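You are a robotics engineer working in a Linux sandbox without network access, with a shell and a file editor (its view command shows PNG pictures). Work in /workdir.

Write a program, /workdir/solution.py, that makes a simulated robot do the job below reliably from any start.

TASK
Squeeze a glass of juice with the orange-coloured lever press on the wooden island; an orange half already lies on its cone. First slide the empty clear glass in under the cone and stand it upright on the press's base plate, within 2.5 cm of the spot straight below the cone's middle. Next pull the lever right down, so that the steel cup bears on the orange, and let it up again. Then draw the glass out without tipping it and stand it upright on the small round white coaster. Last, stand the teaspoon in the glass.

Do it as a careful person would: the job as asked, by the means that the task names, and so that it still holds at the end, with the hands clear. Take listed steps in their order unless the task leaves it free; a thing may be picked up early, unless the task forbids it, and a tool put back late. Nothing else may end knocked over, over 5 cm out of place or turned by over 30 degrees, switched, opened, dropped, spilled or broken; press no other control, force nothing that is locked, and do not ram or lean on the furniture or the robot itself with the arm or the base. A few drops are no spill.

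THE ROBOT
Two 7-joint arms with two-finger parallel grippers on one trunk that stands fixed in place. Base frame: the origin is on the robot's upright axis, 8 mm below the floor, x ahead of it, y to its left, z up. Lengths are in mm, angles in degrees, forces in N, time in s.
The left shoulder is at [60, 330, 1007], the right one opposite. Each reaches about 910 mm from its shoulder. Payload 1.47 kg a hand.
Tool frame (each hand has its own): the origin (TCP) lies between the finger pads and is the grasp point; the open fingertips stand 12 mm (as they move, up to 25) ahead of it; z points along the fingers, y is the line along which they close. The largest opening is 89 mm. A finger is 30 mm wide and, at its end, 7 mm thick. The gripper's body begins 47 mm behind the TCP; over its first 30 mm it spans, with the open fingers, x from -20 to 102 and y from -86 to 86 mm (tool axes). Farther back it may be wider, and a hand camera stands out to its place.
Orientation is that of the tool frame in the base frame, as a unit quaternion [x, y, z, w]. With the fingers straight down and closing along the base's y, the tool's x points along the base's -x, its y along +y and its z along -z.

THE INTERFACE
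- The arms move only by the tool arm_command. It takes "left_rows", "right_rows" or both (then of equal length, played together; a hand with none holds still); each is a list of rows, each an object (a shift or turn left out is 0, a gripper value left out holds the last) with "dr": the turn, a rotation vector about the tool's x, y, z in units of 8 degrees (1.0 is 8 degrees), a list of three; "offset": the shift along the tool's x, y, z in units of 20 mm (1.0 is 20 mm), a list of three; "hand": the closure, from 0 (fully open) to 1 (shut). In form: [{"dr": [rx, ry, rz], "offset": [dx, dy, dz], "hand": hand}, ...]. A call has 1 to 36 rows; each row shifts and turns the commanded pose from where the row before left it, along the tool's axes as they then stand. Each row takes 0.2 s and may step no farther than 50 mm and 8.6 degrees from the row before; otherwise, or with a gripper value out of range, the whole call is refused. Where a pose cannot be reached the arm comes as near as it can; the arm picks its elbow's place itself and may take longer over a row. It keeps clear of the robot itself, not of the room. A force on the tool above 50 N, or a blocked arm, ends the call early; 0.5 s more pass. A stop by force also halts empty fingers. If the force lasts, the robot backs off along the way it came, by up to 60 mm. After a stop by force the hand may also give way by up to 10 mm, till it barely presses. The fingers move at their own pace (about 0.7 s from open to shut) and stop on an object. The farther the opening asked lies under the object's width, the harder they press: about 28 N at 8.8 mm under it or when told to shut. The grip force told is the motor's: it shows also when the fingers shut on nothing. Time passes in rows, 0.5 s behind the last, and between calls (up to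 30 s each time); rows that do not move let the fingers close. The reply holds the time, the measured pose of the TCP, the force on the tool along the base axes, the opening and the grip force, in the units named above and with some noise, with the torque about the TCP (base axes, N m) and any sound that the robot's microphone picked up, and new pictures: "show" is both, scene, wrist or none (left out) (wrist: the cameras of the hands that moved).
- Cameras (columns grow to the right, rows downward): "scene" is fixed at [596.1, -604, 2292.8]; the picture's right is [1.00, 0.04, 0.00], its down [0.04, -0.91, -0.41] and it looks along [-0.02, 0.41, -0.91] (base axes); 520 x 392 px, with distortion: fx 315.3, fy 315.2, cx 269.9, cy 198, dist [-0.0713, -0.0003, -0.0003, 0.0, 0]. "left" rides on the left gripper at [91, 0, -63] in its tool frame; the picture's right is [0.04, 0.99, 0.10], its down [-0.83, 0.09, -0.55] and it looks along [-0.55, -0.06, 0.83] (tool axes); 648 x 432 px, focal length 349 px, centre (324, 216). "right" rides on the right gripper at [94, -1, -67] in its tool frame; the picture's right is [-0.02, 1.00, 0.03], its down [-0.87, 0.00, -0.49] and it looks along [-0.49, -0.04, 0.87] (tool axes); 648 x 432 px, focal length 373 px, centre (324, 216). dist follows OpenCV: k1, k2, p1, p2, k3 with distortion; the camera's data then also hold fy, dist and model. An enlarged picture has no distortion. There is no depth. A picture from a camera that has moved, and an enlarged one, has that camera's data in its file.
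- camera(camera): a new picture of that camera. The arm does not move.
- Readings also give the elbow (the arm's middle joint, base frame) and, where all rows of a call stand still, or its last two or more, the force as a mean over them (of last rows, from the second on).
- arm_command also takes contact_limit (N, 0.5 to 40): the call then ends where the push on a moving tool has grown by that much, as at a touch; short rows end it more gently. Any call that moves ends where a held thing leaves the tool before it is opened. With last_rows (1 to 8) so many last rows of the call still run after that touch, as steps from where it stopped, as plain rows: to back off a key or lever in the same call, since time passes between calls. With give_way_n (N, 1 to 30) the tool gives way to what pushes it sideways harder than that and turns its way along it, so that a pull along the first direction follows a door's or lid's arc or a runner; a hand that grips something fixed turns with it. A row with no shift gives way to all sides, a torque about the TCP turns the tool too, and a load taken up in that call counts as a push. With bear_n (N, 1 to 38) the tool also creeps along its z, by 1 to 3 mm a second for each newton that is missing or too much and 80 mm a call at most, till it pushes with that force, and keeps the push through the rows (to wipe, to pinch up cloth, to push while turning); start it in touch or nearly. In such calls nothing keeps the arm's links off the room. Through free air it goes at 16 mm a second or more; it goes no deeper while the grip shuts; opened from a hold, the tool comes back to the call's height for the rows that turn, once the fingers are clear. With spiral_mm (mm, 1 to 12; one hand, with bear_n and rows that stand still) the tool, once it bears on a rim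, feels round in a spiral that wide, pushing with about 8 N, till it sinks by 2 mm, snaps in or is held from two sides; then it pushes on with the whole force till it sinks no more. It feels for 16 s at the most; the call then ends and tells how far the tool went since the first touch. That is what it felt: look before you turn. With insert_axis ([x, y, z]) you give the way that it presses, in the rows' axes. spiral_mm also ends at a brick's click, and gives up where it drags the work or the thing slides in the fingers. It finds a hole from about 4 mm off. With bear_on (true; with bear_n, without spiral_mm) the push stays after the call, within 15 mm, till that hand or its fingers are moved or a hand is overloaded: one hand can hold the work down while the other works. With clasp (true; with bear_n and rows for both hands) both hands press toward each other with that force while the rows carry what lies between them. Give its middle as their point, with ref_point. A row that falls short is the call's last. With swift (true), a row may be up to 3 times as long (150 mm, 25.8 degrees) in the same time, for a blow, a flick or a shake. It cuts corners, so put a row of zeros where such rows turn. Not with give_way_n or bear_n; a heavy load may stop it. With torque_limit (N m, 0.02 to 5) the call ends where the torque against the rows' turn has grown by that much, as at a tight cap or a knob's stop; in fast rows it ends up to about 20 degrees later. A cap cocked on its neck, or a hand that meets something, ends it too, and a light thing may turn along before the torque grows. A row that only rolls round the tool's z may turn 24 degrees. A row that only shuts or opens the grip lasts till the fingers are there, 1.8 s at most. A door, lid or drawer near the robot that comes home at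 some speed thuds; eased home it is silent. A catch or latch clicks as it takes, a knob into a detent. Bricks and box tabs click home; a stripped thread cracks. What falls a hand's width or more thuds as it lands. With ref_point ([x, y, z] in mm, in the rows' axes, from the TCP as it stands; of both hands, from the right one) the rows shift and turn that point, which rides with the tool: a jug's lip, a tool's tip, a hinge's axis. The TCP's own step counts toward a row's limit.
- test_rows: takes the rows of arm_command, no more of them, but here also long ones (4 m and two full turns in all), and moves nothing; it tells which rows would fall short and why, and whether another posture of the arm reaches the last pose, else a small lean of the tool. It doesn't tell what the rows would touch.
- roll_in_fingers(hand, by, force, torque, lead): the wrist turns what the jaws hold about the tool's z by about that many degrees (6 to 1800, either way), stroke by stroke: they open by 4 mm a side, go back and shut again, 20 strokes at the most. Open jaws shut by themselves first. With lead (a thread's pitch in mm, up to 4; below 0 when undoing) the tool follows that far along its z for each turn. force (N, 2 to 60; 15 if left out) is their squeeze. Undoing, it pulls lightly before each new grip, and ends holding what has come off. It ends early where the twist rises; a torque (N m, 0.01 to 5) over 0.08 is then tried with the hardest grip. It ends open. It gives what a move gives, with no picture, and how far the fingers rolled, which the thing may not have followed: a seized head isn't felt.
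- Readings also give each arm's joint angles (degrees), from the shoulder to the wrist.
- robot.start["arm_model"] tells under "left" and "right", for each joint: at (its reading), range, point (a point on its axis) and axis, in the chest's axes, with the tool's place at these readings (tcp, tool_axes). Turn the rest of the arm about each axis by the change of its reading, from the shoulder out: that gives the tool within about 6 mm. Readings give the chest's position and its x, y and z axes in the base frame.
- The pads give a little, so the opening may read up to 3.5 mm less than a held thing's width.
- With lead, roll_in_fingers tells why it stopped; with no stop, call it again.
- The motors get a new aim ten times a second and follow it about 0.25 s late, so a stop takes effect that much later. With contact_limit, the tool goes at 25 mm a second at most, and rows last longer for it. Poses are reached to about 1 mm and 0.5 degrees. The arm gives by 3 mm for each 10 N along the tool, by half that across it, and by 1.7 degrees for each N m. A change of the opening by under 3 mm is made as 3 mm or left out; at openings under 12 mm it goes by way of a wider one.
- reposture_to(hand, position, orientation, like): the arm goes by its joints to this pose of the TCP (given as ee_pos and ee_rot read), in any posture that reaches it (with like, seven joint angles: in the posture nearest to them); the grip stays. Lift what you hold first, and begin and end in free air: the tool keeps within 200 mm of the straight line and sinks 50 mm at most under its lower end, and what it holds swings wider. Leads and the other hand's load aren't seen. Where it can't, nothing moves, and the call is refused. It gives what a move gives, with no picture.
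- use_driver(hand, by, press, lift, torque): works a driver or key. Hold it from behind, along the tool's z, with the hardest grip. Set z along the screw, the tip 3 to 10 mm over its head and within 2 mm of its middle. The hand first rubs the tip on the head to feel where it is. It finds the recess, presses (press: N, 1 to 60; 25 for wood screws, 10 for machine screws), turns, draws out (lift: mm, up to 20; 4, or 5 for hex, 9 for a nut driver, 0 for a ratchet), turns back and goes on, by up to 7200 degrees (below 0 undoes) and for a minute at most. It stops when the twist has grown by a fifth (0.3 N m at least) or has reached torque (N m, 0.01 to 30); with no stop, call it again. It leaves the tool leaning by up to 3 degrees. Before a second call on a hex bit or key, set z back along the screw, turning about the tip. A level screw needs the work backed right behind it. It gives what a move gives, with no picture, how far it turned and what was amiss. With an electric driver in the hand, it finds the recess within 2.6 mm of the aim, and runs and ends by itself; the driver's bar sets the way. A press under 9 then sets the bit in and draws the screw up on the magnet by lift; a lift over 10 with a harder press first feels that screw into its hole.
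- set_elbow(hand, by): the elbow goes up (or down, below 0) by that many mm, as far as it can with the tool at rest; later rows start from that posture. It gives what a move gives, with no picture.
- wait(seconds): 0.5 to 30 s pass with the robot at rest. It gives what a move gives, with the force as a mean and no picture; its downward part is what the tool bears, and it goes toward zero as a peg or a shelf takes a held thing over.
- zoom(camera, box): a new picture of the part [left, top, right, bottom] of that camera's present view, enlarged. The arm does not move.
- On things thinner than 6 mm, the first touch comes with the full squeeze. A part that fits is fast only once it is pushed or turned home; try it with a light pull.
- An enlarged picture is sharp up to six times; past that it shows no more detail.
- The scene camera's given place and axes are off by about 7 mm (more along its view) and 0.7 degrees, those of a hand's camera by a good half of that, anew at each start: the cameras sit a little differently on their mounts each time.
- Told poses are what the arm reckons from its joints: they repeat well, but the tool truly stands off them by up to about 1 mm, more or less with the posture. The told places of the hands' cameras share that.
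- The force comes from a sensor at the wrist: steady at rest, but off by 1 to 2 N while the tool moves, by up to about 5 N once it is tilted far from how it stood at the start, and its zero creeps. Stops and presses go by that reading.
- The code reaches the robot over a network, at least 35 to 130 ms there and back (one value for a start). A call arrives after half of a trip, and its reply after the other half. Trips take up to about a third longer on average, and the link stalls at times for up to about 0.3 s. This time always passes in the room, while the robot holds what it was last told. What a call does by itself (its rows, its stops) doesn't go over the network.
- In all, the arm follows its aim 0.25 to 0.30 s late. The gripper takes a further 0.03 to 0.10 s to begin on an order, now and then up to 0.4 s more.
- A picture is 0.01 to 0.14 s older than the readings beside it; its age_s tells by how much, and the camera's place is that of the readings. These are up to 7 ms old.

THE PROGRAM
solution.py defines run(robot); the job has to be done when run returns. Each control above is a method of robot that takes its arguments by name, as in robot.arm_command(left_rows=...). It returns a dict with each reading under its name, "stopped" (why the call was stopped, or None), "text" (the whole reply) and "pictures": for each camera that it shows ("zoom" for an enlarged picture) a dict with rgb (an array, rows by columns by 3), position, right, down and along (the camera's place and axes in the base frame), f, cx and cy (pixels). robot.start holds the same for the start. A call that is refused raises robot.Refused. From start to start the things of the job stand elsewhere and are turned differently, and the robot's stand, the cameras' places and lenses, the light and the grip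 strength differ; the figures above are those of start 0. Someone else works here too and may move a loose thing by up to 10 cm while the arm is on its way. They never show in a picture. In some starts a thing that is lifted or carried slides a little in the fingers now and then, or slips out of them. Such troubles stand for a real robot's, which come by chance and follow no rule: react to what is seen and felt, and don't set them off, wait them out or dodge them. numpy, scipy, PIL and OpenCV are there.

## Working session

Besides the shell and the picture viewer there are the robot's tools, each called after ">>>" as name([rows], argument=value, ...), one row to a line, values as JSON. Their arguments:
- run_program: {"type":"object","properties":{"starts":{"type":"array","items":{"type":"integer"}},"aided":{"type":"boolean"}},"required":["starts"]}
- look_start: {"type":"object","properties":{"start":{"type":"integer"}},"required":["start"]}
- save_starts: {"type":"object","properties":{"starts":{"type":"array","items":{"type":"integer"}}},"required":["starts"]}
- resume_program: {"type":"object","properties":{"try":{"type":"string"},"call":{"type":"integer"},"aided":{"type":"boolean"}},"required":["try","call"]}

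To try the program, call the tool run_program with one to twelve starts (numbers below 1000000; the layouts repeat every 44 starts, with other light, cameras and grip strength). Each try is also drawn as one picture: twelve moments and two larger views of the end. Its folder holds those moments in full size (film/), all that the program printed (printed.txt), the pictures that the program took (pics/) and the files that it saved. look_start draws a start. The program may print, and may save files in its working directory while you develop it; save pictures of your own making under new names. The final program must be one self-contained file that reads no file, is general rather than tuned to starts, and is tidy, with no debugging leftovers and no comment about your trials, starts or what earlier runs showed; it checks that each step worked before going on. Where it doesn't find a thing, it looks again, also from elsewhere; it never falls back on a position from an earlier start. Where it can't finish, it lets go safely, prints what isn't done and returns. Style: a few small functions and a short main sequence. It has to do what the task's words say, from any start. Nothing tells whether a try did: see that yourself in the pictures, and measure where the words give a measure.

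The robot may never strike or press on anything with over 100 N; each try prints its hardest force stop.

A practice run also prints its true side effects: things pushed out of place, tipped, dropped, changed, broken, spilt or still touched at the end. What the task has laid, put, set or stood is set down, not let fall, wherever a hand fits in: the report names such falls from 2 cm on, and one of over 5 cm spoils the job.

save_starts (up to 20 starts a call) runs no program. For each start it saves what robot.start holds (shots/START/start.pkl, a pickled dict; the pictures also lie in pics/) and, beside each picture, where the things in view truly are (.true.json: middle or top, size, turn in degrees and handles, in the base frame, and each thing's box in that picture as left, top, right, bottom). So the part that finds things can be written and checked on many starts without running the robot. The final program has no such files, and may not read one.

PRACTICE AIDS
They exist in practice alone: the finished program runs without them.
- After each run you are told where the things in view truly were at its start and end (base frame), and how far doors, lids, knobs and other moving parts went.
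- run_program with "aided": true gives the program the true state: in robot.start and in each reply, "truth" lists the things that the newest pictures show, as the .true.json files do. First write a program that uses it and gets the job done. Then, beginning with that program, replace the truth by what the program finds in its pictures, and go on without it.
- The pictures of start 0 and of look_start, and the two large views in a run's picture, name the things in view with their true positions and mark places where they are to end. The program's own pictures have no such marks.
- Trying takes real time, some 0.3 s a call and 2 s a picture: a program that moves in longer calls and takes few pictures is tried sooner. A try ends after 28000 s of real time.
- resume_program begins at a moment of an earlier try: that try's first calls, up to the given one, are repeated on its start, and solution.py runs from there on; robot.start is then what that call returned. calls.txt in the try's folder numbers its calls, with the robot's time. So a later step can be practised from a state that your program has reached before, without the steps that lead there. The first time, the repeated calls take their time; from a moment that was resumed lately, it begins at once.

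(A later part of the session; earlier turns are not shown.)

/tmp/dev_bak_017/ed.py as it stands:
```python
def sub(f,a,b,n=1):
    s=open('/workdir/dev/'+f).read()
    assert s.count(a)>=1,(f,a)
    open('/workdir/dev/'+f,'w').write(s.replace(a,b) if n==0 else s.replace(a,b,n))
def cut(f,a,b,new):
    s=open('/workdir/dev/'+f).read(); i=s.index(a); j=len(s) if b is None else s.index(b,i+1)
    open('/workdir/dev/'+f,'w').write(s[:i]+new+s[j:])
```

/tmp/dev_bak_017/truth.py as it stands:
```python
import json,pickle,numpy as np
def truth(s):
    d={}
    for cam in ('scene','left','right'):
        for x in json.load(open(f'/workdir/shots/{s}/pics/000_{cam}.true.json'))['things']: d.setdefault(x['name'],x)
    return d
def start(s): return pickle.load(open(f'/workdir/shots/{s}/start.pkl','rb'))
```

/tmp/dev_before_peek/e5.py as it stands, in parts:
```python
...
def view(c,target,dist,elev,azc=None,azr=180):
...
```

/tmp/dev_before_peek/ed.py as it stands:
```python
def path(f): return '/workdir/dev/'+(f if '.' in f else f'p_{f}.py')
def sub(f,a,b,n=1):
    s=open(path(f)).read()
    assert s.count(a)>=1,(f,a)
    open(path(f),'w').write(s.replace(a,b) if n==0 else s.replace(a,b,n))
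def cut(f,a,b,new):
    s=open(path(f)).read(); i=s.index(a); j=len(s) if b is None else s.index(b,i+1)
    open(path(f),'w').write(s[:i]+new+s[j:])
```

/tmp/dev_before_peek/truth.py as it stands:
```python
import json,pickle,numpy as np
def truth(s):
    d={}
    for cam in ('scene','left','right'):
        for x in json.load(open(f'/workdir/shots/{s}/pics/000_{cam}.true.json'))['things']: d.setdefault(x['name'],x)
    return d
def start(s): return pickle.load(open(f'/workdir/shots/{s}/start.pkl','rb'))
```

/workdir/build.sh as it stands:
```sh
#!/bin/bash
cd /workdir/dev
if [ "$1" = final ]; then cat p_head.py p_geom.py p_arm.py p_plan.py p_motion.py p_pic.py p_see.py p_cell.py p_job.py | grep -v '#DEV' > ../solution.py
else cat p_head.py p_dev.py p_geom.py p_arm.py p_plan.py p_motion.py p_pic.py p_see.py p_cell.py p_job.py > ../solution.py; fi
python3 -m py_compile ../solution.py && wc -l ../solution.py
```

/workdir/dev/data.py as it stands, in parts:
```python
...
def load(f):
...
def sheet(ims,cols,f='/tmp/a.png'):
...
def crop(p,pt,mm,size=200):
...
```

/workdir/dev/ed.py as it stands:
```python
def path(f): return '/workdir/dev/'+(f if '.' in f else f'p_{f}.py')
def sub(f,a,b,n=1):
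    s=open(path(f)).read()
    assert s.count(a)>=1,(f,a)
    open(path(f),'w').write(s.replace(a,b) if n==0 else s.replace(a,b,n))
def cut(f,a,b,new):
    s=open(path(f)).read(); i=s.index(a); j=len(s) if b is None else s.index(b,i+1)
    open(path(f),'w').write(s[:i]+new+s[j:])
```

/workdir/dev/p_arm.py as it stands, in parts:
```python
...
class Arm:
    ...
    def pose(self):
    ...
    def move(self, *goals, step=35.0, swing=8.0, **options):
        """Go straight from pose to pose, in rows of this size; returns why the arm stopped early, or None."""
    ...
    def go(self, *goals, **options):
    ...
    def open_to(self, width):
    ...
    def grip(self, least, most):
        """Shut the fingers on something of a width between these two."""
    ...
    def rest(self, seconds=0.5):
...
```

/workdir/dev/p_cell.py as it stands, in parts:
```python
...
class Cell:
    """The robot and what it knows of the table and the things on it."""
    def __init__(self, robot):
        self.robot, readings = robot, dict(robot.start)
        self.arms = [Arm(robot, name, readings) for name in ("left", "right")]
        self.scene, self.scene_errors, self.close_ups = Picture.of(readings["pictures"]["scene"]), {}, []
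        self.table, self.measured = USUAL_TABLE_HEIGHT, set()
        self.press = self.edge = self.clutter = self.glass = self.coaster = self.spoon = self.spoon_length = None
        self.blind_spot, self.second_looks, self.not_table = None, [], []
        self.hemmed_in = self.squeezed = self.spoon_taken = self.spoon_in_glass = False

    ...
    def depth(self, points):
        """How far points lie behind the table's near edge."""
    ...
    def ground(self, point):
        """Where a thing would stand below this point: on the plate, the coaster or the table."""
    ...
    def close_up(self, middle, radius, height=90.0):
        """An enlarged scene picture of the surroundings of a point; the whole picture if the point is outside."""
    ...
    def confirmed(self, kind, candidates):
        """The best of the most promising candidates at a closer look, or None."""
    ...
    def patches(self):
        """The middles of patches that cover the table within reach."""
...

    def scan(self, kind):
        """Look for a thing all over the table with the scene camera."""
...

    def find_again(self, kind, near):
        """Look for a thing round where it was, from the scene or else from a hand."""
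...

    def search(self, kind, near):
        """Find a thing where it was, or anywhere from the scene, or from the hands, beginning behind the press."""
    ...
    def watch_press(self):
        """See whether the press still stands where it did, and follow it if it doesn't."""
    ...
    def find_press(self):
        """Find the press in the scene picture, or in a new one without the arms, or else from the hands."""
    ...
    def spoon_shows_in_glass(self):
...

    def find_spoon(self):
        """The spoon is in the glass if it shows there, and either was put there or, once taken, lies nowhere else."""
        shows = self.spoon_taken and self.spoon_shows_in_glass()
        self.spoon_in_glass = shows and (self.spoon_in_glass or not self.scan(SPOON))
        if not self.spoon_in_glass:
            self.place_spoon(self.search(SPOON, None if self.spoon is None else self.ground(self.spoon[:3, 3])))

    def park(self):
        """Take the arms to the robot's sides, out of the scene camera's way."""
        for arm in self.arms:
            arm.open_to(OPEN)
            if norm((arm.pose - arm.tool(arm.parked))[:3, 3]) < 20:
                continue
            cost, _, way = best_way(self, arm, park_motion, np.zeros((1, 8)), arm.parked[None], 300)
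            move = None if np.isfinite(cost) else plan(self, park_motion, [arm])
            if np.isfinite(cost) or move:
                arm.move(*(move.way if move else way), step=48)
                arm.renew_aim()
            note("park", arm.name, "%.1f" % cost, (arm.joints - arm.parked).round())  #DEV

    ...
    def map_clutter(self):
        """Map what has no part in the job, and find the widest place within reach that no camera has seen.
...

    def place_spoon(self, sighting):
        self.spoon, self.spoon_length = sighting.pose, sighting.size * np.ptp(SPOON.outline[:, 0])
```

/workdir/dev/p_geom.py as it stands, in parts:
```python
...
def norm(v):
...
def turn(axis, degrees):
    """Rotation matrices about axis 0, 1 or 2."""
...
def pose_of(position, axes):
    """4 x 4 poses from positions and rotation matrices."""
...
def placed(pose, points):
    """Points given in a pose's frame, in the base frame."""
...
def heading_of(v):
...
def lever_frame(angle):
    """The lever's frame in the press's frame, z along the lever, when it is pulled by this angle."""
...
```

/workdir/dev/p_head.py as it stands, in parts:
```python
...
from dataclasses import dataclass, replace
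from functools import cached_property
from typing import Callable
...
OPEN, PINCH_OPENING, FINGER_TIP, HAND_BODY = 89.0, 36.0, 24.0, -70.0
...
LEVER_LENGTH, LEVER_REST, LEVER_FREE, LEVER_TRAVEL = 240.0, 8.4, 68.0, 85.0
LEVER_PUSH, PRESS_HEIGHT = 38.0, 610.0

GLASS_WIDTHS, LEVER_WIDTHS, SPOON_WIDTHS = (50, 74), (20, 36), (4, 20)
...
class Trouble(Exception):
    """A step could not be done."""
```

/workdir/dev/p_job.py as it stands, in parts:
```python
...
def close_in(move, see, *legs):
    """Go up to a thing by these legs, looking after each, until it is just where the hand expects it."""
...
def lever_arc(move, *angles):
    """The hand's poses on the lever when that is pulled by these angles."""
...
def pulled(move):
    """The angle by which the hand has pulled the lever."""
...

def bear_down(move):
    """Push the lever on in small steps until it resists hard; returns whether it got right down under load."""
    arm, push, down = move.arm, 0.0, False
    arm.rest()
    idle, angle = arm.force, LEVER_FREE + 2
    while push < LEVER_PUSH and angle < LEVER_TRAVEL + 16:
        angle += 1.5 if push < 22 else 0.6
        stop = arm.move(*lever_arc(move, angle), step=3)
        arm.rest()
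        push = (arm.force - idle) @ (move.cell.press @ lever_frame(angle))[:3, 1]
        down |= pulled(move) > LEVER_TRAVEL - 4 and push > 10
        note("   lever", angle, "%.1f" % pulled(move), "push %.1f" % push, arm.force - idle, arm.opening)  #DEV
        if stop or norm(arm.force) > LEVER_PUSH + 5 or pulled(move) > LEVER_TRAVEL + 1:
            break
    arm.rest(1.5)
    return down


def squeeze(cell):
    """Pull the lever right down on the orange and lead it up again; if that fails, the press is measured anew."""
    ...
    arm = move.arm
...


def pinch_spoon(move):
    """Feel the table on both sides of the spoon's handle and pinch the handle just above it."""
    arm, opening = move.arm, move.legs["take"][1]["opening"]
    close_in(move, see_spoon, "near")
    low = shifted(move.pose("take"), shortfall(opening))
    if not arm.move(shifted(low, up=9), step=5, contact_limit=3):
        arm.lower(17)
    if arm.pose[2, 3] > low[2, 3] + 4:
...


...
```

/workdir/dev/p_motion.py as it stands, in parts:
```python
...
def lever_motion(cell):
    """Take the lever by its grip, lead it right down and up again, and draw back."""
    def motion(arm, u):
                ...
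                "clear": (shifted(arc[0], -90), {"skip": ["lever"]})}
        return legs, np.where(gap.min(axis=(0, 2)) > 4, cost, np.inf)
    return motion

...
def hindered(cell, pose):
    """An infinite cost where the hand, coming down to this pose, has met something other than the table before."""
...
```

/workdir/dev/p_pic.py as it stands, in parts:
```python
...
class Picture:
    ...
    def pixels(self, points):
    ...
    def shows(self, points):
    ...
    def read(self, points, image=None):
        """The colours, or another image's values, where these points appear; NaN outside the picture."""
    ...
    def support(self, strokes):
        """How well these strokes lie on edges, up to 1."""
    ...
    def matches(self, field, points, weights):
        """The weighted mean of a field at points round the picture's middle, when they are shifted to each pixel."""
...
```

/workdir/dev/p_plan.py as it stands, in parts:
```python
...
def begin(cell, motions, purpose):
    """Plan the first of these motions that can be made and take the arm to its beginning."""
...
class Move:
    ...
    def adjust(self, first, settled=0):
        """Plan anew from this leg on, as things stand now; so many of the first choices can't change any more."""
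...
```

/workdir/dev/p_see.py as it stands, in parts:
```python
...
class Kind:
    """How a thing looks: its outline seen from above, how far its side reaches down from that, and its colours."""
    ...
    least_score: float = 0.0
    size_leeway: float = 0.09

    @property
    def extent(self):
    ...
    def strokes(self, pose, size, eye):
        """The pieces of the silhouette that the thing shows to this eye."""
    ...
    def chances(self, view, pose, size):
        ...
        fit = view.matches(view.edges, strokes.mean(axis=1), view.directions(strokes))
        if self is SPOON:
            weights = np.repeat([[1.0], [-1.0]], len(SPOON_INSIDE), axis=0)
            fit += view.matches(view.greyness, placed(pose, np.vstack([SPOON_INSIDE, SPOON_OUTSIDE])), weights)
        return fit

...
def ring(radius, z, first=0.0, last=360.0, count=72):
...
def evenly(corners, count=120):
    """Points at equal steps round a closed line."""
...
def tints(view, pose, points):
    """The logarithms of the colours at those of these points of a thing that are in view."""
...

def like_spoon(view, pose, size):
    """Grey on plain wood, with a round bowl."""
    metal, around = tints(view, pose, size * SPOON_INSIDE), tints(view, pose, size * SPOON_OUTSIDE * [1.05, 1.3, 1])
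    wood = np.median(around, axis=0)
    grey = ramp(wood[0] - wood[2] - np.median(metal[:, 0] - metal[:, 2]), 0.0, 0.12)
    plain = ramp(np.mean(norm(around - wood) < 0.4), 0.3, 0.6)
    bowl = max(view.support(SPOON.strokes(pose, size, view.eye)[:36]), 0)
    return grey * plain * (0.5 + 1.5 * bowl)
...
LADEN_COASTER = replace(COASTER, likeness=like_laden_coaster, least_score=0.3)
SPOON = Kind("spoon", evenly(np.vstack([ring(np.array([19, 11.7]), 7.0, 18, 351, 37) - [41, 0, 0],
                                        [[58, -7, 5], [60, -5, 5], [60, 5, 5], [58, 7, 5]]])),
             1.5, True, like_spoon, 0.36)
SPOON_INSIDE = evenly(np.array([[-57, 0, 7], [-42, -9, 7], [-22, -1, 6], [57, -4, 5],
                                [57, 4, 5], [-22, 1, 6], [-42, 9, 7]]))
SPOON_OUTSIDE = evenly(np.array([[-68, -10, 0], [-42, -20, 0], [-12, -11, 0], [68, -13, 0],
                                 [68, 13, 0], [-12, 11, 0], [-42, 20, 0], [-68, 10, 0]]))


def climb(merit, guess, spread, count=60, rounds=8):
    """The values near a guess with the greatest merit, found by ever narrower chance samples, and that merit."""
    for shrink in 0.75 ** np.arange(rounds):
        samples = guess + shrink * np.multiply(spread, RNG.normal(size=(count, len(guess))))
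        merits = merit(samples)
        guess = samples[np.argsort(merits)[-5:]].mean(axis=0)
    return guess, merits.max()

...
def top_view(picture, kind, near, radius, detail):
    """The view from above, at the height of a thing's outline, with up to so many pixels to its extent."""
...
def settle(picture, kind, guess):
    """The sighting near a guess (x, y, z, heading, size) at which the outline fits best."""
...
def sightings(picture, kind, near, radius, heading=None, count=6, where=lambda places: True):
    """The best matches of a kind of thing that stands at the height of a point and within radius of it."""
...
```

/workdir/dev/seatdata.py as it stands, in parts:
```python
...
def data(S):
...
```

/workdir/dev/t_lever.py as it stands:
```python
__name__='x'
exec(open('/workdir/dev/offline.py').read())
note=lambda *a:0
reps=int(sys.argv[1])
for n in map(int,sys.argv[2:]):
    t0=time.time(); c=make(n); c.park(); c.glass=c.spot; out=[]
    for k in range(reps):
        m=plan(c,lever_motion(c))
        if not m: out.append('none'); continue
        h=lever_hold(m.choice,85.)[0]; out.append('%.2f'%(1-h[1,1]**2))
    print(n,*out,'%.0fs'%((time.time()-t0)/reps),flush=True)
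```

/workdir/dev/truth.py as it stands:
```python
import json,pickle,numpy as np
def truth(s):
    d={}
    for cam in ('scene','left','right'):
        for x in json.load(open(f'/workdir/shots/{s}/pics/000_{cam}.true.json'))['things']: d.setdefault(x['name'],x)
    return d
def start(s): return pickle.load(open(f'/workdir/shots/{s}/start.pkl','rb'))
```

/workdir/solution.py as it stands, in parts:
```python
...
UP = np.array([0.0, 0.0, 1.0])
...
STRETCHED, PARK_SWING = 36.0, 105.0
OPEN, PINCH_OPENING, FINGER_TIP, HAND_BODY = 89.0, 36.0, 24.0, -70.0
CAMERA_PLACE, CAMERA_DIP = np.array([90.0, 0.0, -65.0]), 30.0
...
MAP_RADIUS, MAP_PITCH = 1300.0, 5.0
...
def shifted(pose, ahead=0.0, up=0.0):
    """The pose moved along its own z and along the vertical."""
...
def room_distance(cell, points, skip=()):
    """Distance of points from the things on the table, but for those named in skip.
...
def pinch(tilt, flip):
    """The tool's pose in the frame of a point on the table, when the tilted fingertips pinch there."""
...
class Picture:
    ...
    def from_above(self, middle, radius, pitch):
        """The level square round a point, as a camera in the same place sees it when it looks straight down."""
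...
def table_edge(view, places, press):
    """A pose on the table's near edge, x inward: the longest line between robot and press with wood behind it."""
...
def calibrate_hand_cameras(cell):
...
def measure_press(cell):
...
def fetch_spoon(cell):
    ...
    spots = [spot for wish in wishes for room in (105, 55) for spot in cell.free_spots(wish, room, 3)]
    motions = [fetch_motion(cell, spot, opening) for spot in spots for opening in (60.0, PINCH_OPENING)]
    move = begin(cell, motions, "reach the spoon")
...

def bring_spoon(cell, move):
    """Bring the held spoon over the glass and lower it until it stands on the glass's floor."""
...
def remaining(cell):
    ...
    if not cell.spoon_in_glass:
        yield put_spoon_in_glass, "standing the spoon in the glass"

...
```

```bash
cd /workdir && export OMP_NUM_THREADS=1 && sed -n '185,205p' dev/p_job.py && python3 - <<'E'
exec(open('dev/ed.py').read())
sub('motion','''        return legs, np.where(gap.min(axis=(0, 2)) > 4, cost, np.inf)''','''        return legs, np.where((gap.min(axis=(0, 2)) > 4) & (by_friction < 0.25), cost, np.inf)''')
sub('motion','"""Take the lever by its grip, lead it right down and up again, and draw back."""','"""Take the lever by its grip, lead it right down, with one finger on top of it, and up again, and draw back."""')
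cut('job','def bear_down','def squeeze','''def bear_down(move):
    """Push the lever on in small steps until it resists hard; returns whether that is at the end of its travel."""
    arm, push, deepest = move.arm, 0.0, 0.0
    arm.rest()
    idle, angle = arm.force, LEVER_FREE + 2
    while push < LEVER_PUSH and angle < LEVER_TRAVEL + 16 and deepest < LEVER_TRAVEL + LEVER_LEEWAY:
        angle += 1.5 if push < 22 else 0.6
        stop = arm.move(*lever_arc(move, angle), step=3)
        arm.rest()
        push, deepest = (arm.force - idle) @ (move.cell.press @ lever_frame(angle))[:3, 1], max(deepest, pulled(move))
        note("   lever", angle, "%.1f" % pulled(move), "push %.1f" % push, arm.force - idle, arm.opening)  #DEV
        if stop or norm(arm.force) > LEVER_PUSH + 5:
            break
    arm.rest(1.5)
    return abs(deepest - LEVER_TRAVEL) < LEVER_LEEWAY and arm.opening > LEVER_WIDTHS[0]


''')
sub('head','LEVER_PUSH, PRESS_HEIGHT = 38.0, 610.0','LEVER_LEEWAY, LEVER_PUSH, PRESS_HEIGHT = 2.5, 38.0, 610.0')
E
python3 dev/t_lever.py 15 5 14 23 1000; python3 - <<'E'
import glob,numpy as np
m=[max(float(l.split()[2]) for l in open(f) if ' push ' in l) for f in glob.glob('/workdir/runs/0*/log.txt') if ' push ' in open(f).read()]
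print(np.sort(m)[[0,1,2,-2,-1]])
E
grep -n "SPOON" dev/p_*.py | grep -v "^dev/p_see\|SPOON_WIDTHS"
```

```text
def bear_down(move):
    """Push the lever on in small steps until it resists hard; returns whether it got right down under load."""
    arm, push, down = move.arm, 0.0, False
    arm.rest()
    idle, angle = arm.force, LEVER_FREE + 2
    while push < LEVER_PUSH and angle < LEVER_TRAVEL + 16:
        angle += 1.5 if push < 22 else 0.6
        stop = arm.move(*lever_arc(move, angle), step=3)
        arm.rest()
        push = (arm.force - idle) @ (move.cell.press @ lever_frame(angle))[:3, 1]
        down |= pulled(move) > LEVER_TRAVEL - 4 and push > 10
        note("   lever", angle, "%.1f" % pulled(move), "push %.1f" % push, arm.force - idle, arm.opening)  #DEV
        if stop or norm(arm.force) > LEVER_PUSH + 5 or pulled(move) > LEVER_TRAVEL + 1:
            break
    arm.rest(1.5)
    return down


def squeeze(cell):
    """Pull the lever right down on the orange and lead it up again; if that fails, the press is measured anew."""
5 0.09 0.00 0.12 0.09 0.09 0.02 0.00 0.15 0.01 0.04 0.01 0.00 0.00 0.06 0.06 1s
14 0.09 0.02 0.00 0.09 0.02 0.02 0.09 0.01 0.06 0.04 0.01 0.05 0.05 0.02 0.01 1s
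23 0.00 0.01 0.05 0.00 0.02 0.00 0.03 0.02 0.12 0.04 0.16 0.00 0.03 0.00 0.02 1s
1000 0.01 0.00 0.08 0.17 0.00 0.03 0.04 0.03 0.00 0.00 0.03 0.00 0.00 0.00 0.04 1s
[83.9 84.3 84.4 86.  86.1]
dev/p_cell.py:214:        self.spoon_in_glass = shows and (self.spoon_in_glass or not self.scan(SPOON))
dev/p_cell.py:216:            self.place_spoon(self.search(SPOON, None if self.spoon is None else self.ground(self.spoon[:3, 3])))
dev/p_cell.py:284:        self.spoon, self.spoon_length = sighting.pose, sighting.size * np.ptp(SPOON.outline[:, 0])
dev/p_job.py:83:    in_view = max(picture.shows(placed(before, SPOON.outline)).mean(), 0.4)
dev/p_job.py:84:    found = (best_sighting(picture, SPOON, before[:3, 3], MOVED, heading_of(before[:3, 0]), trust=2.5 / in_view)
dev/p_job.py:85:             or cell.from_scene(SPOON, before[:3, 3]))
dev/p_job.py:89:    return SPOON.shift(before, cell.spoon)
```

```bash
cd /workdir && export OMP_NUM_THREADS=1 && sed -n '203,224p' dev/p_job.py && python3 - <<'E'
exec(open('dev/ed.py').read())
cut('job','def squeeze','def pinch_spoon','''def let_lever_up(move):
    """Lead the lever up and draw back from it, unless it has already got away from the fingers."""
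    arm, angle = move.arm, max(pulled(move), 0)
    if angle < 5 or arm.opening > LEVER_WIDTHS[0]:
        arm.move(*lever_arc(move, *np.linspace(angle, 0, 22)), step=15, swing=5)
        note("   up", pulled(move), arm.force)  #DEV
        arm.open_to(OPEN)
        move.go("clear", step=20)


def squeeze(cell):
    """Pull the lever right down on the orange and lead it up again; if that fails, the press is measured anew."""
    cell.measured.discard("press")
    move = begin(cell, [lever_motion(cell)], "work the lever")
    cell.watch_press()
    move.adjust("standoff")
    move.go("standoff", "take", step=15)
    try:
        move.arm.grip(*LEVER_WIDTHS)
        move.arm.go(*lever_arc(move, *np.linspace(0, LEVER_FREE, 18)), step=15, swing=5)
        cell.squeezed = bear_down(move)
    finally:
        let_lever_up(move)
    if not cell.squeezed:
        raise Trouble("the lever didn't go right down")


''')
sub('head','from functools import cached_property','from functools import cached_property, partial')
sub('see','''    size_leeway: float = 0.09
''','''    size_leeway: float = 0.09
    grey_points: np.ndarray = None
''')
sub('see','''        if self is SPOON:
            weights = np.repeat([[1.0], [-1.0]], len(SPOON_INSIDE), axis=0)
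            fit += view.matches(view.greyness, placed(pose, np.vstack([SPOON_INSIDE, SPOON_OUTSIDE])), weights)
''','''        if self.grey_points is not None:
            weights = np.repeat([[1.0], [-1.0]], len(self.grey_points), axis=0)
            fit += view.matches(view.greyness, placed(pose, np.vstack([self.grey_points, SPOON_OUTSIDE])), weights)
''')
sub('see','''def like_spoon(view, pose, size):
    """Grey on plain wood, with a round bowl."""
    metal, around = tints(view, pose, size * SPOON_INSIDE), tints(view, pose, size * SPOON_OUTSIDE * [1.05, 1.3, 1])
''','''def like_spoon(view, pose, size, lie=np.eye(4)):
    """Grey on plain wood, with a round bowl."""
    metal = tints(view, pose @ lie, size * SPOON_INSIDE)
    around = tints(view, pose, size * SPOON_OUTSIDE * [1.05, 1.3, 1])
''')
sub('see','SPOON.strokes(pose, size, view.eye)[:36]','SPOON.strokes(pose @ lie, size, view.eye)[:36]')
cut('see','SPOON = Kind(','def climb','''SPOON_INSIDE = evenly(np.array([[-57, 0, 7], [-42, -9, 7], [-22, -1, 6], [57, -4, 5],
                                [57, 4, 5], [-22, 1, 6], [-42, 9, 7]]))
SPOON_OUTSIDE = evenly(np.array([[-68, -10, 0], [-42, -20, 0], [-12, -11, 0], [68, -13, 0],
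                                 [68, 13, 0], [-12, 11, 0], [-42, 20, 0], [-68, 10, 0]]))
SPOON = Kind("spoon", evenly(np.vstack([ring(np.array([19, 11.7]), 7.0, 18, 351, 37) - [41, 0, 0],
                                        [[58, -7, 5], [60, -5, 5], [60, 5, 5], [58, 7, 5]]])),
             1.5, True, like_spoon, 0.36, grey_points=SPOON_INSIDE)
ON_EDGE = pose_of([0, 5, 10], turn(1, 2.7) @ turn(0, 90.0))
SPOON_ON_EDGE = replace(SPOON, outline=placed(ON_EDGE, SPOON.outline), side=0.0,
                        likeness=partial(like_spoon, lie=ON_EDGE), grey_points=placed(ON_EDGE, SPOON_INSIDE))


''')
E
cat > dev/t_onedge.py <<'E'
exec(open('/workdir/dev/data.py').read())
note=lambda *a:0
d='/workdir/runs/047_start184/pics/'
fs=sorted(glob.glob(d+'*.png'),key=lambda f:int(os.path.basename(f).split('_')[0]))
pt=np.array([403,-405,894.])
for f in fs:
    n=int(os.path.basename(f).split('_')[0])
    if n<274 or n>640 or 'scene' in f: continue
    p=load(f)
    if p.shows(pt+[[0,70,0],[0,-70,0]]).all() and ((pt-p.eye)@p.axes[:,2])>0 and norm(pt-p.eye)/p.f<2:
        o=[]
        for k in (SPOON,SPOON_ON_EDGE):
            ss=sightings(p,k,pt+[20,-20,0],135.)
            s=max(ss,key=lambda s:s.score,default=None)
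            o.append('%.2f %s %4.0f'%(s.score,(s.place-pt)[:2].round(),heading_of(s.pose[:3,0])) if s else '-')
        print(os.path.basename(f)[:-4],*o,sep=' | ')
E
python3 dev/t_onedge.py
```

```text
def squeeze(cell):
    """Pull the lever right down on the orange and lead it up again; if that fails, the press is measured anew."""
    cell.measured.discard("press")
    move = begin(cell, [lever_motion(cell)], "work the lever")
    arm = move.arm
    cell.watch_press()
    move.adjust("standoff")
    move.go("standoff", "take", step=15)
    try:
        arm.grip(*LEVER_WIDTHS)
        arm.go(*lever_arc(move, *np.linspace(0, LEVER_FREE, 18)), step=15, swing=5)
        cell.squeezed = bear_down(move)
    finally:
        arm.move(*lever_arc(move, *np.linspace(max(pulled(move), 0), 0, 22)), step=15, swing=5)
        note("   up", pulled(move), arm.force)  #DEV
        arm.open_to(OPEN)
        move.go("clear", step=20)
    if not cell.squeezed:
        raise Trouble("the lever didn't go right down")


def pinch_spoon(move):
274_zoom | 0.72 [ 23. -17.]  104 | 0.65 [ 19. -15.]  -73
276_right | 0.71 [  7. -19.]  106 | 0.51 [  3. -16.]  -73
279_right | 0.44 [  7. -19.]  106 | 0.58 [  3. -16.]  -72
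295_zoom | 0.08 [-85.  23.]   -8 | 0.55 [19. -5.]  -92
297_right | 0.20 [12.  7.]   86 | 0.41 [ 8. -2.]   87
301_zoom | 0.08 [23. 38.]  -89 | 0.59 [16. 12.]   86
302_zoom | 0.09 [-85.  22.]   -6 | 0.56 [ 18. -11.]  -93
309_zoom | 0.03 [23. 36.]  -89 | 0.52 [18. 11.]  -94
310_zoom | 0.08 [23. 37.]  -89 | 0.56 [18.  5.]  -93
370_right | 0.20 [14. -2.]   85 | 0.40 [ 6. -2.]   93
379_right | 0.22 [18. -0.]   86 | 0.20 [11. -5.]   84
383_right | 0.16 [12. 30.]   93 | 0.21 [ -9. -55.] -135
388_right | 0.27 [13.  2.]   89 | 0.29 [ 7. -9.]   85
409_zoom | 0.08 [-83.  22.]  174 | 0.53 [19. -6.]  -92
411_right | 0.20 [13.  7.]   86 | 0.40 [ 8. -5.]   86
415_zoom | 0.09 [23. 38.]  -89 | 0.63 [16. 10.]   86
416_zoom | 0.09 [-82.  22.]   -8 | 0.56 [ 18. -11.]  -93
423_zoom | 0.05 [23. 37.]  -89 | 0.54 [18. 10.]  -94
424_zoom | 0.08 [23. 37.]  -89 | 0.54 [18.  6.]  -94
482_right | 0.21 [11.  4.]   84 | 0.34 [ 19. -91.] -151
504_zoom | 0.08 [23. 38.]  -89 | 0.63 [16. 11.]   86
505_zoom | 0.09 [-81.  22.]   -8 | 0.53 [ 18. -11.]  -93
512_zoom | 0.03 [23. 36.]  -89 | 0.48 [ 17. -16.]  -94
513_zoom | 0.08 [23. 38.]  -89 | 0.56 [18.  5.]  -94
570_right | 0.22 [11. -1.]   84 | 0.35 [5. 0.]   92
578_right | 0.36 [17.  2.]   88 | 0.29 [12. -2.]   86
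583_right | 0.15 [ -7. -61.]   46 | 0.48 [ 7. -2.]  -91
587_right | 0.38 [13.  2.]   88 | 0.31 [ 7. -8.]   84
614_zoom | 0.08 [23. 38.]  -89 | 0.59 [18. 11.]  -94
615_zoom | 0.09 [-85.  23.]   -8 | 0.62 [18.  1.]  -93
622_zoom | 0.03 [23. 36.]  -89 | 0.51 [18. 11.]  -94
623_zoom | 0.08 [23. 37.]  -89 | 0.54 [18.  6.]  -94
```

```bash
cd /workdir && export OMP_NUM_THREADS=1 && grep -n "def scan" -A8 dev/p_cell.py; grep -n "def find_spoon" -A9 dev/p_cell.py; python3 - <<'E'
exec(open('dev/ed.py').read())
cut('cell','    def scan(','    def find_again','''    def scan(self, kind, room=-np.inf):
        """Look all over the table with the scene camera for a thing whose middle has this much room round it."""
        def possible(places):
            return (self.depth(places) > max(room, 5)) & (room_distance(self, places) > room)

        self.close_ups = self.close_ups or [(middle, self.close_up(middle, 220.0)) for middle in self.patches()]
        return self.confirmed(kind, [sighting for middle, picture in self.close_ups
                                     for sighting in sightings(picture, kind, middle, 175.0, where=possible)])

''')
cut('cell','    def find_spoon(','    def park','''    def find_spoon(self):
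        """The spoon is in the glass if it shows there, and either was put there or, once taken, lies nowhere else."""
        shows = self.spoon_taken and self.spoon_shows_in_glass()
        self.spoon_in_glass = shows and (self.spoon_in_glass or not self.scan(SPOON))
        if not self.spoon_in_glass:
            self.find_spoon_on_table()

    def find_spoon_on_table(self):
        """A spoon that has slipped from the fingers may have come to rest on its edge."""
        near = None if self.spoon is None else self.ground(self.spoon[:3, 3])
        flat = self.find_again(SPOON, near) or self.scan(SPOON)
        on_edge = not flat and self.spoon_taken and self.sweeps < 3 and self.scan(SPOON_ON_EDGE, 25)
        self.spoon_on_edge = bool(on_edge)
        self.place_spoon(flat or on_edge or self.search(SPOON, None))

    def place_spoon(self, sighting):
        self.spoon, self.spoon_length = sighting.pose, sighting.size * np.ptp(SPOON.outline[:, 0])

''')
s=open(path('cell')).read(); i=s.rindex('\n    def place_spoon'); print(repr(s[i:])); open(path('cell'),'w').write(s[:i])
sub('cell','self.blind_spot, self.second_looks, self.not_table = None, [], []','self.blind_spot, self.second_looks, self.not_table, self.sweeps = None, [], [], 0')
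sub('cell','self.spoon_taken = self.spoon_in_glass = False','self.spoon_taken = self.spoon_on_edge = self.spoon_in_glass = False')
s=open(path('motion')).read()
open(path('motion'),'w').write(s+'''

def sweep_motion(cell):
    """Straddle the spoon's middle with the fingertips just above the table, and sweep them sideways."""
    def motion(arm, u):
        low, wide = shifted(cell.spoon @ pinch(58 * u[:, 0], u[:, 1] > 0), up=2), {"opening": WIDE_PINCH}
        swept = low @ pose_of(np.sign(u[:, 2:3]) * [0, WIDE_PINCH / 2 + 15, 0], np.eye(3))
        return {"above": (shifted(low, -70, 30), {}), "near": (shifted(low, up=25), wide), "low": (low, wide),
                "swept": (swept, wide), "clear": (shifted(swept, -40, 60), wide)}, 2 * u[:, 0] ** 2
    return motion
''')
sub('head','OPEN, PINCH_OPENING, FINGER_TIP, HAND_BODY = 89.0, 36.0, 24.0, -70.0','OPEN, WIDE_PINCH, PINCH_OPENING = 89.0, 60.0, 36.0\nFINGER_TIP, HAND_BODY = 24.0, -70.0')
sub('job','for opening in (60.0, PINCH_OPENING)','for opening in (WIDE_PINCH, PINCH_OPENING)')
sub('job','def bring_spoon(','''def lay_spoon_flat(cell):
    """Tip a spoon that stands on its edge over with a fingertip."""
    cell.sweeps += 1
    move = begin(cell, [sweep_motion(cell)], "reach the spoon")
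    move.arm.open_to(WIDE_PINCH)
    move.arm.move(*map(move.pose, ("near", "low", "swept")), step=5, contact_limit=4)
    note("   swept", move.arm.readings["stopped"], move.arm.pose[:3, 3])  #DEV
    move.arm.go(shifted(move.arm.aim, -40, 60), step=20)


def bring_spoon(''')
sub('job','''        yield put_spoon_in_glass, "standing the spoon in the glass"''','''        yield lay_spoon_flat if cell.spoon_on_edge else put_spoon_in_glass, "standing the spoon in the glass"''')
E
./build.sh; sed -n '/^def run/,$p' solution.py
cat > dev/e8.py <<'E'


_Cell0 = Cell.__init__
def _init(self, robot):
    st = robot.start
    if "scene" not in st.get("pictures", {}):
        st["pictures"] = {**st.get("pictures", {}), **robot.camera(camera="scene")["pictures"]}
    for n in ("left", "right"):
        st["pictures"].update(robot.camera(camera=n)["pictures"])
    _Cell0(self, robot)
    for a in self.arms: a.parked = a.joints
    self.squeezed = self.spoon_taken = True
    self.table = 894.0; self.measured.add("table"); calibrate_hand_cameras(self)
    self.find_press(); self.edge = table_edge(self.scene.from_above(self.table * UP, MAP_RADIUS, MAP_PITCH), self.places, self.press)
    self.glass = np.array([372., -115, 899.5]); self.coaster = np.array([372., -115, 899.5])
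    self.spoon = pose_of([409., -425, 894], turn(2, 105.)); self.spoon_length = 120.
    self.map_clutter(); measure_press(self); self.measured.add("coaster")
Cell.__init__ = _init
E
cat dev/e8.py >> solution.py
```

```text
130:    def scan(self, kind):
131-        """Look for a thing all over the table with the scene camera."""
132-        self.close_ups = self.close_ups or [(middle, self.close_up(middle, 220.0)) for middle in self.patches()]
133-        return self.confirmed(kind, [sighting for middle, picture in self.close_ups for sighting in
134-                                     sightings(picture, kind, middle, 175.0, where=lambda p: self.depth(p) > 5)])
135-
136-    def find_again(self, kind, near):
137-        """Look for a thing round where it was, from the scene or else from a hand."""
138-        return near is not None and (self.from_scene(kind, near) or self.from_hand(kind, near))
211:    def find_spoon(self):
212-        """The spoon is in the glass if it shows there, and either was put there or, once taken, lies nowhere else."""
213-        shows = self.spoon_taken and self.spoon_shows_in_glass()
214-        self.spoon_in_glass = shows and (self.spoon_in_glass or not self.scan(SPOON))
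215-        if not self.spoon_in_glass:
216-            self.place_spoon(self.search(SPOON, None if self.spoon is None else self.ground(self.spoon[:3, 3])))
217-
218-    def park(self):
219-        """Take the arms to the robot's sides, out of the scene camera's way."""
220-        for arm in self.arms:
'\n    def place_spoon(self, sighting):\n        self.spoon, self.spoon_length = sighting.pose, sighting.size * np.ptp(SPOON.outline[:, 0])\n'
1709 ../solution.py
def run(robot):
    cell, troubles = Cell(robot), []
    for _ in range(ATTEMPTS):
        try:
            cell.survey()
            step, _ = next(remaining(cell), (None, None))
            if step is None:
                print("The job is done.")
                return
            if _N[0] > 26: break  #DEV
            note("STEP", step.__name__, robot.wait(seconds=0.5)["time_s"])  #DEV
            step(cell)
            troubles.clear()
        except (Trouble, robot.Refused) as trouble:
            print("Trouble:", trouble)
            note("TROUBLE", trouble)  #DEV
            troubles.append(str(trouble))
            if len(troubles) > 7 or "nowhere" in troubles[-1]: break  #DEV
            if troubles.count(troubles[-1]) > RETRIES:
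                break
    cell.park()
    print("Not done:", ", ".join(words for _, words in remaining(cell)))
```

>>> resume_program(try="047_start184", call=257)

```text
start 184: the program ran to its end; ended at 948 s after 312 calls; force stops 0; side effects: none; picture: runs/049_start184/film.png
truly, at the start (base frame, mm): juice glass middle [502.0, -46.0, 937.0], turned -67.0 degrees; citrus press cup stand top [501.0, 214.0, 912.0], turned 143.0 degrees; citrus press lever middle [579.0, 264.0, 1408.0], turned to -0.0 degrees (shut 0.0, open 85.0); coaster middle [358.0, -113.0, 897.0], turned 60.0 degrees; teaspoon middle [409.0, -425.0, 897.0], turned -75.0 degrees; juice glass top [502.0, -46.0, 903.0], turned -67.0 degrees; citrus press cup middle [505.0, 218.0, 1187.0], slid to 0.0 (shut 0.0, open 78.0); orange half middle [501.0, 214.0, 1084.0], turned 73.0 degrees; citrus press middle [513.0, 230.0, 1082.0], turned -37.0 degrees
truly, at the end (base frame, mm): juice glass middle [360.0, -113.0, 943.0], turned -30.0 degrees; citrus press cup stand top [501.0, 214.0, 912.0], turned 143.0 degrees; citrus press lever middle [579.0, 264.0, 1408.0], turned to -0.0 degrees (shut 0.0, open 85.0); coaster middle [358.0, -113.0, 897.0], turned 60.0 degrees; teaspoon middle [396.0, -401.0, 904.0], turned -79.0 degrees; juice glass top [360.0, -113.0, 909.0], turned -30.0 degrees
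truly, parts that move: citrus press lever turns from 0 (shut) to 85 (open) degrees: -0 at the start, -0 to 85 on the way, -0 at the end; citrus press cup slides from 0 (shut) to 78 (open) mm: 0 at the start, 0 to 77 on the way, 0 at the end; cutlery drawer slides from 0 (shut) to 360 (open) mm: 36.7 at the start, 36.7 to 36.7 on the way, 36.7 at the end; kitchen scale tare button slides from 0 (shut) to 2 (open) mm: -0 at the start, -0 to -0 on the way, -0 at the end; spice drawer slides from 0 (shut) to 360 (open) mm: 0 at the start, 0 to 0 on the way, 0 at the end; utensil drawer slides from 0 (shut) to 360 (open) mm: 0 at the start, 0 to 0 on the way, 0 at the end
Trouble: the spoon is not where it was
Trouble: the spoon is not where it was
Trouble: the spoon is nowhere to be seen
Not done: standing the spoon in the glass
```

```bash
cd /workdir && grep -v "^park\|^plan" runs/049_start184/log.txt | cut -c1-150 | head -70
```

```text
camera left [ 2.9  2.1 -1.4] 0.52
camera right [ 0.1 -1.2 -2.5] 0.37
      see press scene [530.4 230.1 894. ] off [ 3.9 -1.9] h -37.8 size 0.996 score 0.72
      see press scene [ 372.3 -108.2  894. ] off [ 4.2 -5.5] h -6.3 size 0.995 score 0.11
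      see press scene [ 336.7 -420.3  894. ] off [-1.8  2.6] h -5.8 size 0.977 score 0.17
      see press scene [528.7 231.5 894. ] off [10.6 17.2] h -36.6 size 0.999 score 0.67
aimgap left 1.0 [ 0.2  0.1 -0.2]
      see press hand [516.4 230.  894. ] off [-1.7 15.8] h -36.7 size 0.987 score 0.84
      see press scene [529.8 229.9 894. ] off [ 1.1 -1.6] h -38.2 size 0.994 score 0.68
measured press [516.4 230.  894. ] scene error [-12.3  -1.4   0. ]
press [504.4 214.  894. ] -36.7
      see press scene [517.5 228.4 894. ] off [ 1.1 -1.6] h -38.3 size 0.994 score 0.68
      see glass scene [ 365.6 -114.1  899.5] off [-6.4  0.9] h 0.0 size 1.016 score 0.48
      see coaster scene [ 364.4 -113.4  894. ] off [-7.6  1.6] h 0.0 size 0.960 score 0.68
      see spoon scene [ 413.5 -368.7  894. ] off [ 4.5 56.3] h -88.9 size 0.981 score 0.08
aimgap right 1.3 [ 0.2  0.3 -0. ]
      see spoon hand [ 412.5 -397.3  894. ] off [ 3.5 27.7] h 86.8 size 0.930 score 0.17
      see spoon scene [ 711.8 -438.4  894. ] off [32.3 -8. ] h -73.7 size 1.024 score 0.11
      see spoon scene [326.7 -77.9 894. ] off [-0.3  3.9] h 91.3 size 0.975 score 0.10
      see spoon scene [496.3 850.3 894. ] off [-4.1  0.7] h -7.2 size 1.056 score 0.16
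      see spoon scene [ 409.  -407.1  894. ] off [0.7 0.4] h -92.4 size 0.932 score 0.66
      see spoon scene [621.4 414.8 894. ] off [ -3.9 -14.2] h -107.4 size 0.972 score 0.60
      see spoon scene [ 507.3 -516.3  894. ] off [ 1.6 -0.2] h -7.9 size 0.987 score 0.35
STEP lay_spoon_flat 396.9
   swept None [ 363.8 -403.   919.9]
aimgap right 2.4 [ 0.1 -0.2 -0.4]
      see press scene [517.4 228.8 894. ] off [ 1.  -1.2] h -38.3 size 0.994 score 0.70
      see glass scene [ 365.6 -114.2  899.5] off [ 0.  -0.2] h 0.0 size 1.015 score 0.49
      see coaster scene [ 364.3 -113.4  894. ] off [-0.  0.] h 0.0 size 0.961 score 0.68
      see spoon scene [ 397.9 -367.1  894. ] off [-11.1  40. ] h -86.8 size 0.983 score 0.11
aimgap right 1.5 [ 0.2 -0.5 -0.3]
      see spoon hand [ 396.  -401.8  894. ] off [-13.    5.3] h 86.0 size 1.000 score 0.21
      see spoon scene [ 675.8 -434.   894. ] off [-3.1 -4.1] h -93.3 size 0.912 score 0.12
      see spoon scene [488.2 378.6 894. ] off [ 7.5 41.2] h 64.7 size 0.935 score 0.11
      see spoon scene [499.2 849.4 894. ] off [-3.   0.4] h -7.2 size 1.082 score 0.16
      see spoon scene [ 395.4 -405.3  894. ] off [ 0.9 -8.1] h -89.8 size 0.918 score 0.77
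      see spoon scene [621.6 415.6 894. ] off [ -3.5 -12.3] h -107.4 size 0.967 score 0.70
      see spoon scene [ 506.9 -516.3  894. ] off [-1.1  0.1] h -7.9 size 0.966 score 0.39
STEP lay_spoon_flat 462.3
   swept None [ 349.7 -402.4  920.6]
aimgap right 1.3 [ 0.  -0.9 -0.5]
      see press scene [517.5 228.9 894. ] off [ 1.1 -1.1] h -38.2 size 0.995 score 0.68
      see glass scene [ 365.6 -114.2  899.5] off [0. 0.] h 0.0 size 1.016 score 0.46
      see coaster scene [ 364.4 -113.3  894. ] off [0.  0.1] h 0.0 size 0.962 score 0.68
      see spoon scene [ 376.6 -400.6  894. ] off [-18.8   4.6] h -79.4 size 0.972 score 0.15
aimgap right 1.8 [-0.3 -1.4 -0.7]
      see spoon hand [ 381.1 -398.4  894. ] off [-14.2   6.9] h -74.0 size 0.971 score 0.15
      see spoon scene [ 675.9 -433.7  894. ] off [-3.  -2.8] h -93.5 size 0.911 score 0.12
      see spoon scene [495.1 850.7 894. ] off [-4.5  0.9] h -7.0 size 1.026 score 0.15
      see spoon scene [327.4 -81.6 894. ] off [0.6 1.5] h 90.0 size 0.912 score 0.16
      see spoon scene [ 380.9 -405.9  894. ] off [ 2.  -8.8] h 102.8 size 0.919 score 0.65
      see spoon scene [621.2 414.4 894. ] off [ -3.9 -13.6] h -107.4 size 0.969 score 0.51
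      see spoon scene [ 508.4 -516.5  894. ] off [ 3.8 -0.4] h -8.0 size 0.969 score 0.42
STEP lay_spoon_flat 526.1
   swept None [ 424.5 -394.9  919.9]
aimgap right 2.2 [ 0.  -2.  -0.6]
      see press scene [517.5 229.  894. ] off [ 1.1 -1. ] h -38.3 size 0.993 score 0.69
      see glass scene [ 365.5 -114.2  899.5] off [-0.1  0. ] h 0.0 size 1.014 score 0.49
      see coaster scene [ 364.3 -113.4  894. ] off [-0.1 -0.1] h 0.0 size 0.961 score 0.69
      see spoon scene [ 308.7 -384.2  894. ] off [-72.2  21.6] h 174.2 size 1.052 score 0.10
aimgap right 2.4 [-0.4 -2.  -1.6]
      see spoon hand [ 407.4 -400.2  894. ] off [26.5  5.7] h 97.6 size 0.928 score 0.33
      see spoon scene [ 678.5 -431.7  894. ] off [-0.4 -0.1] h 84.5 size 0.964 score 0.11
      see spoon scene [749.7 747.4 894. ] off [0.6 1.9] h 22.5 size 0.987 score 0.12
      see spoon scene [496.1 850.3 894. ] off [-4.4  0.6] h -7.2 size 1.071 score 0.16
      see spoon scene [ 678.2 -430.3  894. ] off [-0.6  0.8] h 84.1 size 1.015 score 0.12
      see spoon scene [498.7 849.9 894. ] off [-1.2  0.2] h -7.2 size 1.075 score 0.17
      see spoon scene [326.2 -76.1 894. ] off [-0.4  5.4] h 92.3 size 1.014 score 0.10
aimgap left 1.2 [ 0.   0.4 -0.1]
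      see spoon hand [608.1 263.4 894. ] off [ 76.7 -80.1] h 126.0 size 0.935 score 0.16
```

```bash
cd /workdir && export OMP_NUM_THREADS=1 && python3 - <<'E'
exec(open('dev/ed.py').read())
cut('cell','    def scan(','    def find_again','''    def scan(self, kind):
        """Look for a thing all over the table with the scene camera."""
        self.close_ups = self.close_ups or [(middle, self.close_up(middle, 220.0)) for middle in self.patches()]
        return self.confirmed(kind, [sighting for middle, picture in self.close_ups for sighting in
                                     sightings(picture, kind, middle, 175.0, where=lambda p: self.depth(p) > 5)])

''')
sub('cell','''self.spoon_taken and self.sweeps < 3 and self.scan(SPOON_ON_EDGE, 25)''','''self.spoon_taken and self.spoon_rolls < 3 and self.find_again(SPOON_ON_EDGE, near)''')
sub('cell','self.not_table, self.sweeps =','self.not_table, self.spoon_rolls =')
cut('motion','def sweep_motion',None,'''def roll_motion(cell):
    """Pinch the middle of a spoon that stands on its edge, and lean it over."""
    def motion(arm, u):
        hold, wide, narrow = pinch(58 * u[:, 0], u[:, 1] > 0), {"opening": WIDE_PINCH}, {"opening": 20.0}
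        take, leant = cell.spoon @ hold, cell.spoon @ pose_of(12 * UP, turn(0, 42 * np.sign(u[:, 2]))) @ hold
        legs = {"above": (shifted(take, -70, 30), {}), "near": (shifted(take, up=25), wide), "take": (take, wide),
                "raised": (shifted(take, up=12), narrow), "leant": (leant, narrow),
                "clear": (shifted(leant, -60, 40), narrow)}
        return legs, 2 * u[:, 0] ** 2 + hindered(cell, take)
    return motion
''')
cut('job','def lay_spoon_flat','def bring_spoon(','''def lay_spoon_flat(cell):
    """Turn a spoon that stands on its edge onto its face."""
    cell.spoon_rolls += 1
    move = begin(cell, [roll_motion(cell)], "reach the spoon")
    try:
        move.arm.open_to(WIDE_PINCH)
        move.go("near", step=5, contact_limit=4)
        pinch_spoon(move)
        move.go("raised", "leant", step=5, swing=3, contact_limit=6)
    finally:
        move.arm.open_to(max(move.arm.opening + 10, 20))
        move.arm.move(shifted(move.arm.aim, -60, 40), step=10)


''')
sub('job','''    close_in(move, see_spoon, "near")
    low =''','''    low =''')
sub('job','''    try:
        pinch_spoon(move)
''','''    try:
        close_in(move, see_spoon, "near")
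        pinch_spoon(move)
''',0)
E
sed -n '/^def pinch_spoon/,/^def remaining/p' dev/p_job.py
```

```text
def pinch_spoon(move):
    """Feel the table on both sides of the spoon's handle and pinch the handle just above it."""
    arm, opening = move.arm, move.legs["take"][1]["opening"]
    low = shifted(move.pose("take"), shortfall(opening))
    if not arm.move(shifted(low, up=9), step=5, contact_limit=3):
        arm.lower(17)
    if arm.pose[2, 3] > low[2, 3] + 4:
        move.cell.not_table.append(shifted(arm.pose, HAND_BODY)[:3, 3])
    note("   touch", arm.pose[2, 3] - low[2, 3], arm.force)  #DEV
    arm.go(shifted(arm.aim, -shortfall(opening), 0.8))
    arm.grip(*SPOON_WIDTHS)
    move.trail.clear()


def lay_spoon_down(move, leg):
    """Lay the spoon, if it is still held, where this leg has it, and lift the hand off the table."""
    arm = move.arm
    if arm.holds(*SPOON_WIDTHS):
        arm.move(*move.trail[:0:-1], shifted(move.pose(leg), up=12), step=15, swing=5)
        arm.lower(15)
    arm.open_to(PINCH_OPENING)
    if arm.pose[2, 3] < move.cell.table + 90:
        arm.move(shifted(arm.aim, up=20), shifted(arm.aim, -40, 50), step=20)


def fetch_spoon(cell):
    """Lay the spoon in the open, well within reach of the arm nearer to the glass, or else of the one nearer to it."""
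    middle = cell.spoon[:3, 3]
    wishes = [s + (middle - s) * 480 / apart(middle, s) for s in map(cell.shoulder_near, (cell.glass, middle))]
    spots = [spot for wish in wishes for room in (105, 55) for spot in cell.free_spots(wish, room, 3)]
    motions = [fetch_motion(cell, spot, opening) for spot in spots for opening in (WIDE_PINCH, PINCH_OPENING)]
    move = begin(cell, motions, "reach the spoon")
    try:
        close_in(move, see_spoon, "near")
        pinch_spoon(move)
        move.go("raised", "via", "over", step=12)
    except Trouble:
        lay_spoon_down(move, "take")
        raise
    move.trail.clear()
    lay_spoon_down(move, "leave")
    cell.spoon = move.pose("leave") @ np.linalg.inv(move.pose("take")) @ cell.spoon


def lay_spoon_flat(cell):
    """Turn a spoon that stands on its edge onto its face."""
    cell.spoon_rolls += 1
    move = begin(cell, [roll_motion(cell)], "reach the spoon")
    try:
        move.arm.open_to(WIDE_PINCH)
        move.go("near", step=5, contact_limit=4)
        pinch_spoon(move)
        move.go("raised", "leant", step=5, swing=3, contact_limit=6)
    finally:
        move.arm.open_to(max(move.arm.opening + 10, 20))
        move.arm.move(shifted(move.arm.aim, -60, 40), step=10)


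def bring_spoon(cell, move):
    """Bring the held spoon over the glass and lower it until it stands on the glass's floor."""
    arm = move.arm
    move.go("raised", step=15, swing=5)
    for leg in ("via", "over"):
        move.go(leg, step=15, swing=5)
        found = cell.from_scene(GLASS, cell.glass)
        if found and apart(found.place, cell.glass) > 12:
            raise Trouble("the glass has been moved")
    move.trail.append(arm.aim)
    stands = arm.lower(117) and arm.pose[2, 3] < move.pose("leave")[2, 3] + 40
    note("   in", stands, arm.pose[2, 3] - move.pose("leave")[2, 3], arm.force, arm.opening)  #DEV
    if not stands or not arm.holds(*SPOON_WIDTHS):
        raise Trouble("the spoon didn't reach the glass's floor")


def put_spoon_in_glass(cell):
    move = plan(cell, spoon_motion(cell))
    if not move:
        return fetch_spoon(cell)
    move.arm.go(*move.way, step=48)
    try:
        close_in(move, see_spoon, "near")
        pinch_spoon(move)
        cell.spoon_taken = True
        bring_spoon(cell, move)
    except Trouble:
        lay_spoon_down(move, "take")
        raise
    move.arm.open_to(30)
    cell.spoon_in_glass = True
    move.go("back", "clear", step=15)


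def remaining(cell):
```

```bash
cd /workdir && export OMP_NUM_THREADS=1 && cat > dev/t_onedge2.py <<'E'
exec(open('/workdir/dev/data.py').read())
note=lambda *a:0
d='/workdir/runs/047_start184/pics/'
pt=np.array([408,-405,894.]); ims=[]
for n in '297_right 370_right 379_right 388_right 570_right 578_right 587_right 583_right'.split():
    p=load(d+n+'.png'); k=SPOON_ON_EDGE
    s=max((settle(p,k,np.array([*pt,88,1.])) for _ in range(3)),key=lambda s:s.score)
    view,_=top_view(p,k,s.place,10.,60); st=k.strokes(s.pose,s.size,p.eye)
    metal=tints(p,s.pose@ON_EDGE,s.size*SPOON_INSIDE); around=tints(p,s.pose,s.size*SPOON_OUTSIDE*[1.05,1.3,1]); wood=np.median(around,axis=0)
    print(n,'%.2f'%s.score,'fit %.2f'%view.support(st),'direct %.2f'%p.support(st),'grey %.2f'%(wood[0]-wood[2]-np.median(metal[:,0]-metal[:,2])),'plain %.2f'%np.mean(norm(around-wood)<0.4),'bowl %.2f'%p.support(st[:36]),'size %.2f'%s.size)
    im=crop(p,pt,75,320).copy(); c=p.pixels(pt); kk=320/(2*75*p.f/norm(pt-p.eye))
    for q in (p.pixels(st[:,0])-c)*kk+160: cv2.circle(im,tuple(int(x) for x in q),0,(0,255,255),-1)
    ims.append(im)
sheet(ims,4,'/workdir/pics/v184b.png')
E
python3 dev/t_onedge2.py
```

```text
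297_right 0.42 fit 0.35 direct 0.34 grey 0.43 plain 0.61 bowl 0.50 size 0.93
370_right 0.25 fit 0.32 direct 0.33 grey 0.07 plain 0.66 bowl 0.47 size 0.94
379_right 0.00 fit 0.31 direct 0.32 grey -0.35 plain 0.46 bowl 0.06 size 0.96
388_right 0.31 fit 0.35 direct 0.39 grey 0.34 plain 0.55 bowl 0.44 size 0.95
570_right 0.36 fit 0.32 direct 0.33 grey 0.43 plain 0.72 bowl 0.40 size 0.93
578_right 0.00 fit 0.39 direct 0.35 grey -0.20 plain 0.47 bowl 0.26 size 0.93
587_right 0.35 fit 0.36 direct 0.39 grey 0.27 plain 0.56 bowl 0.47 size 0.92
583_right 0.23 fit 0.39 direct 0.34 grey 0.80 plain 0.65 bowl 0.09 size 0.92
```

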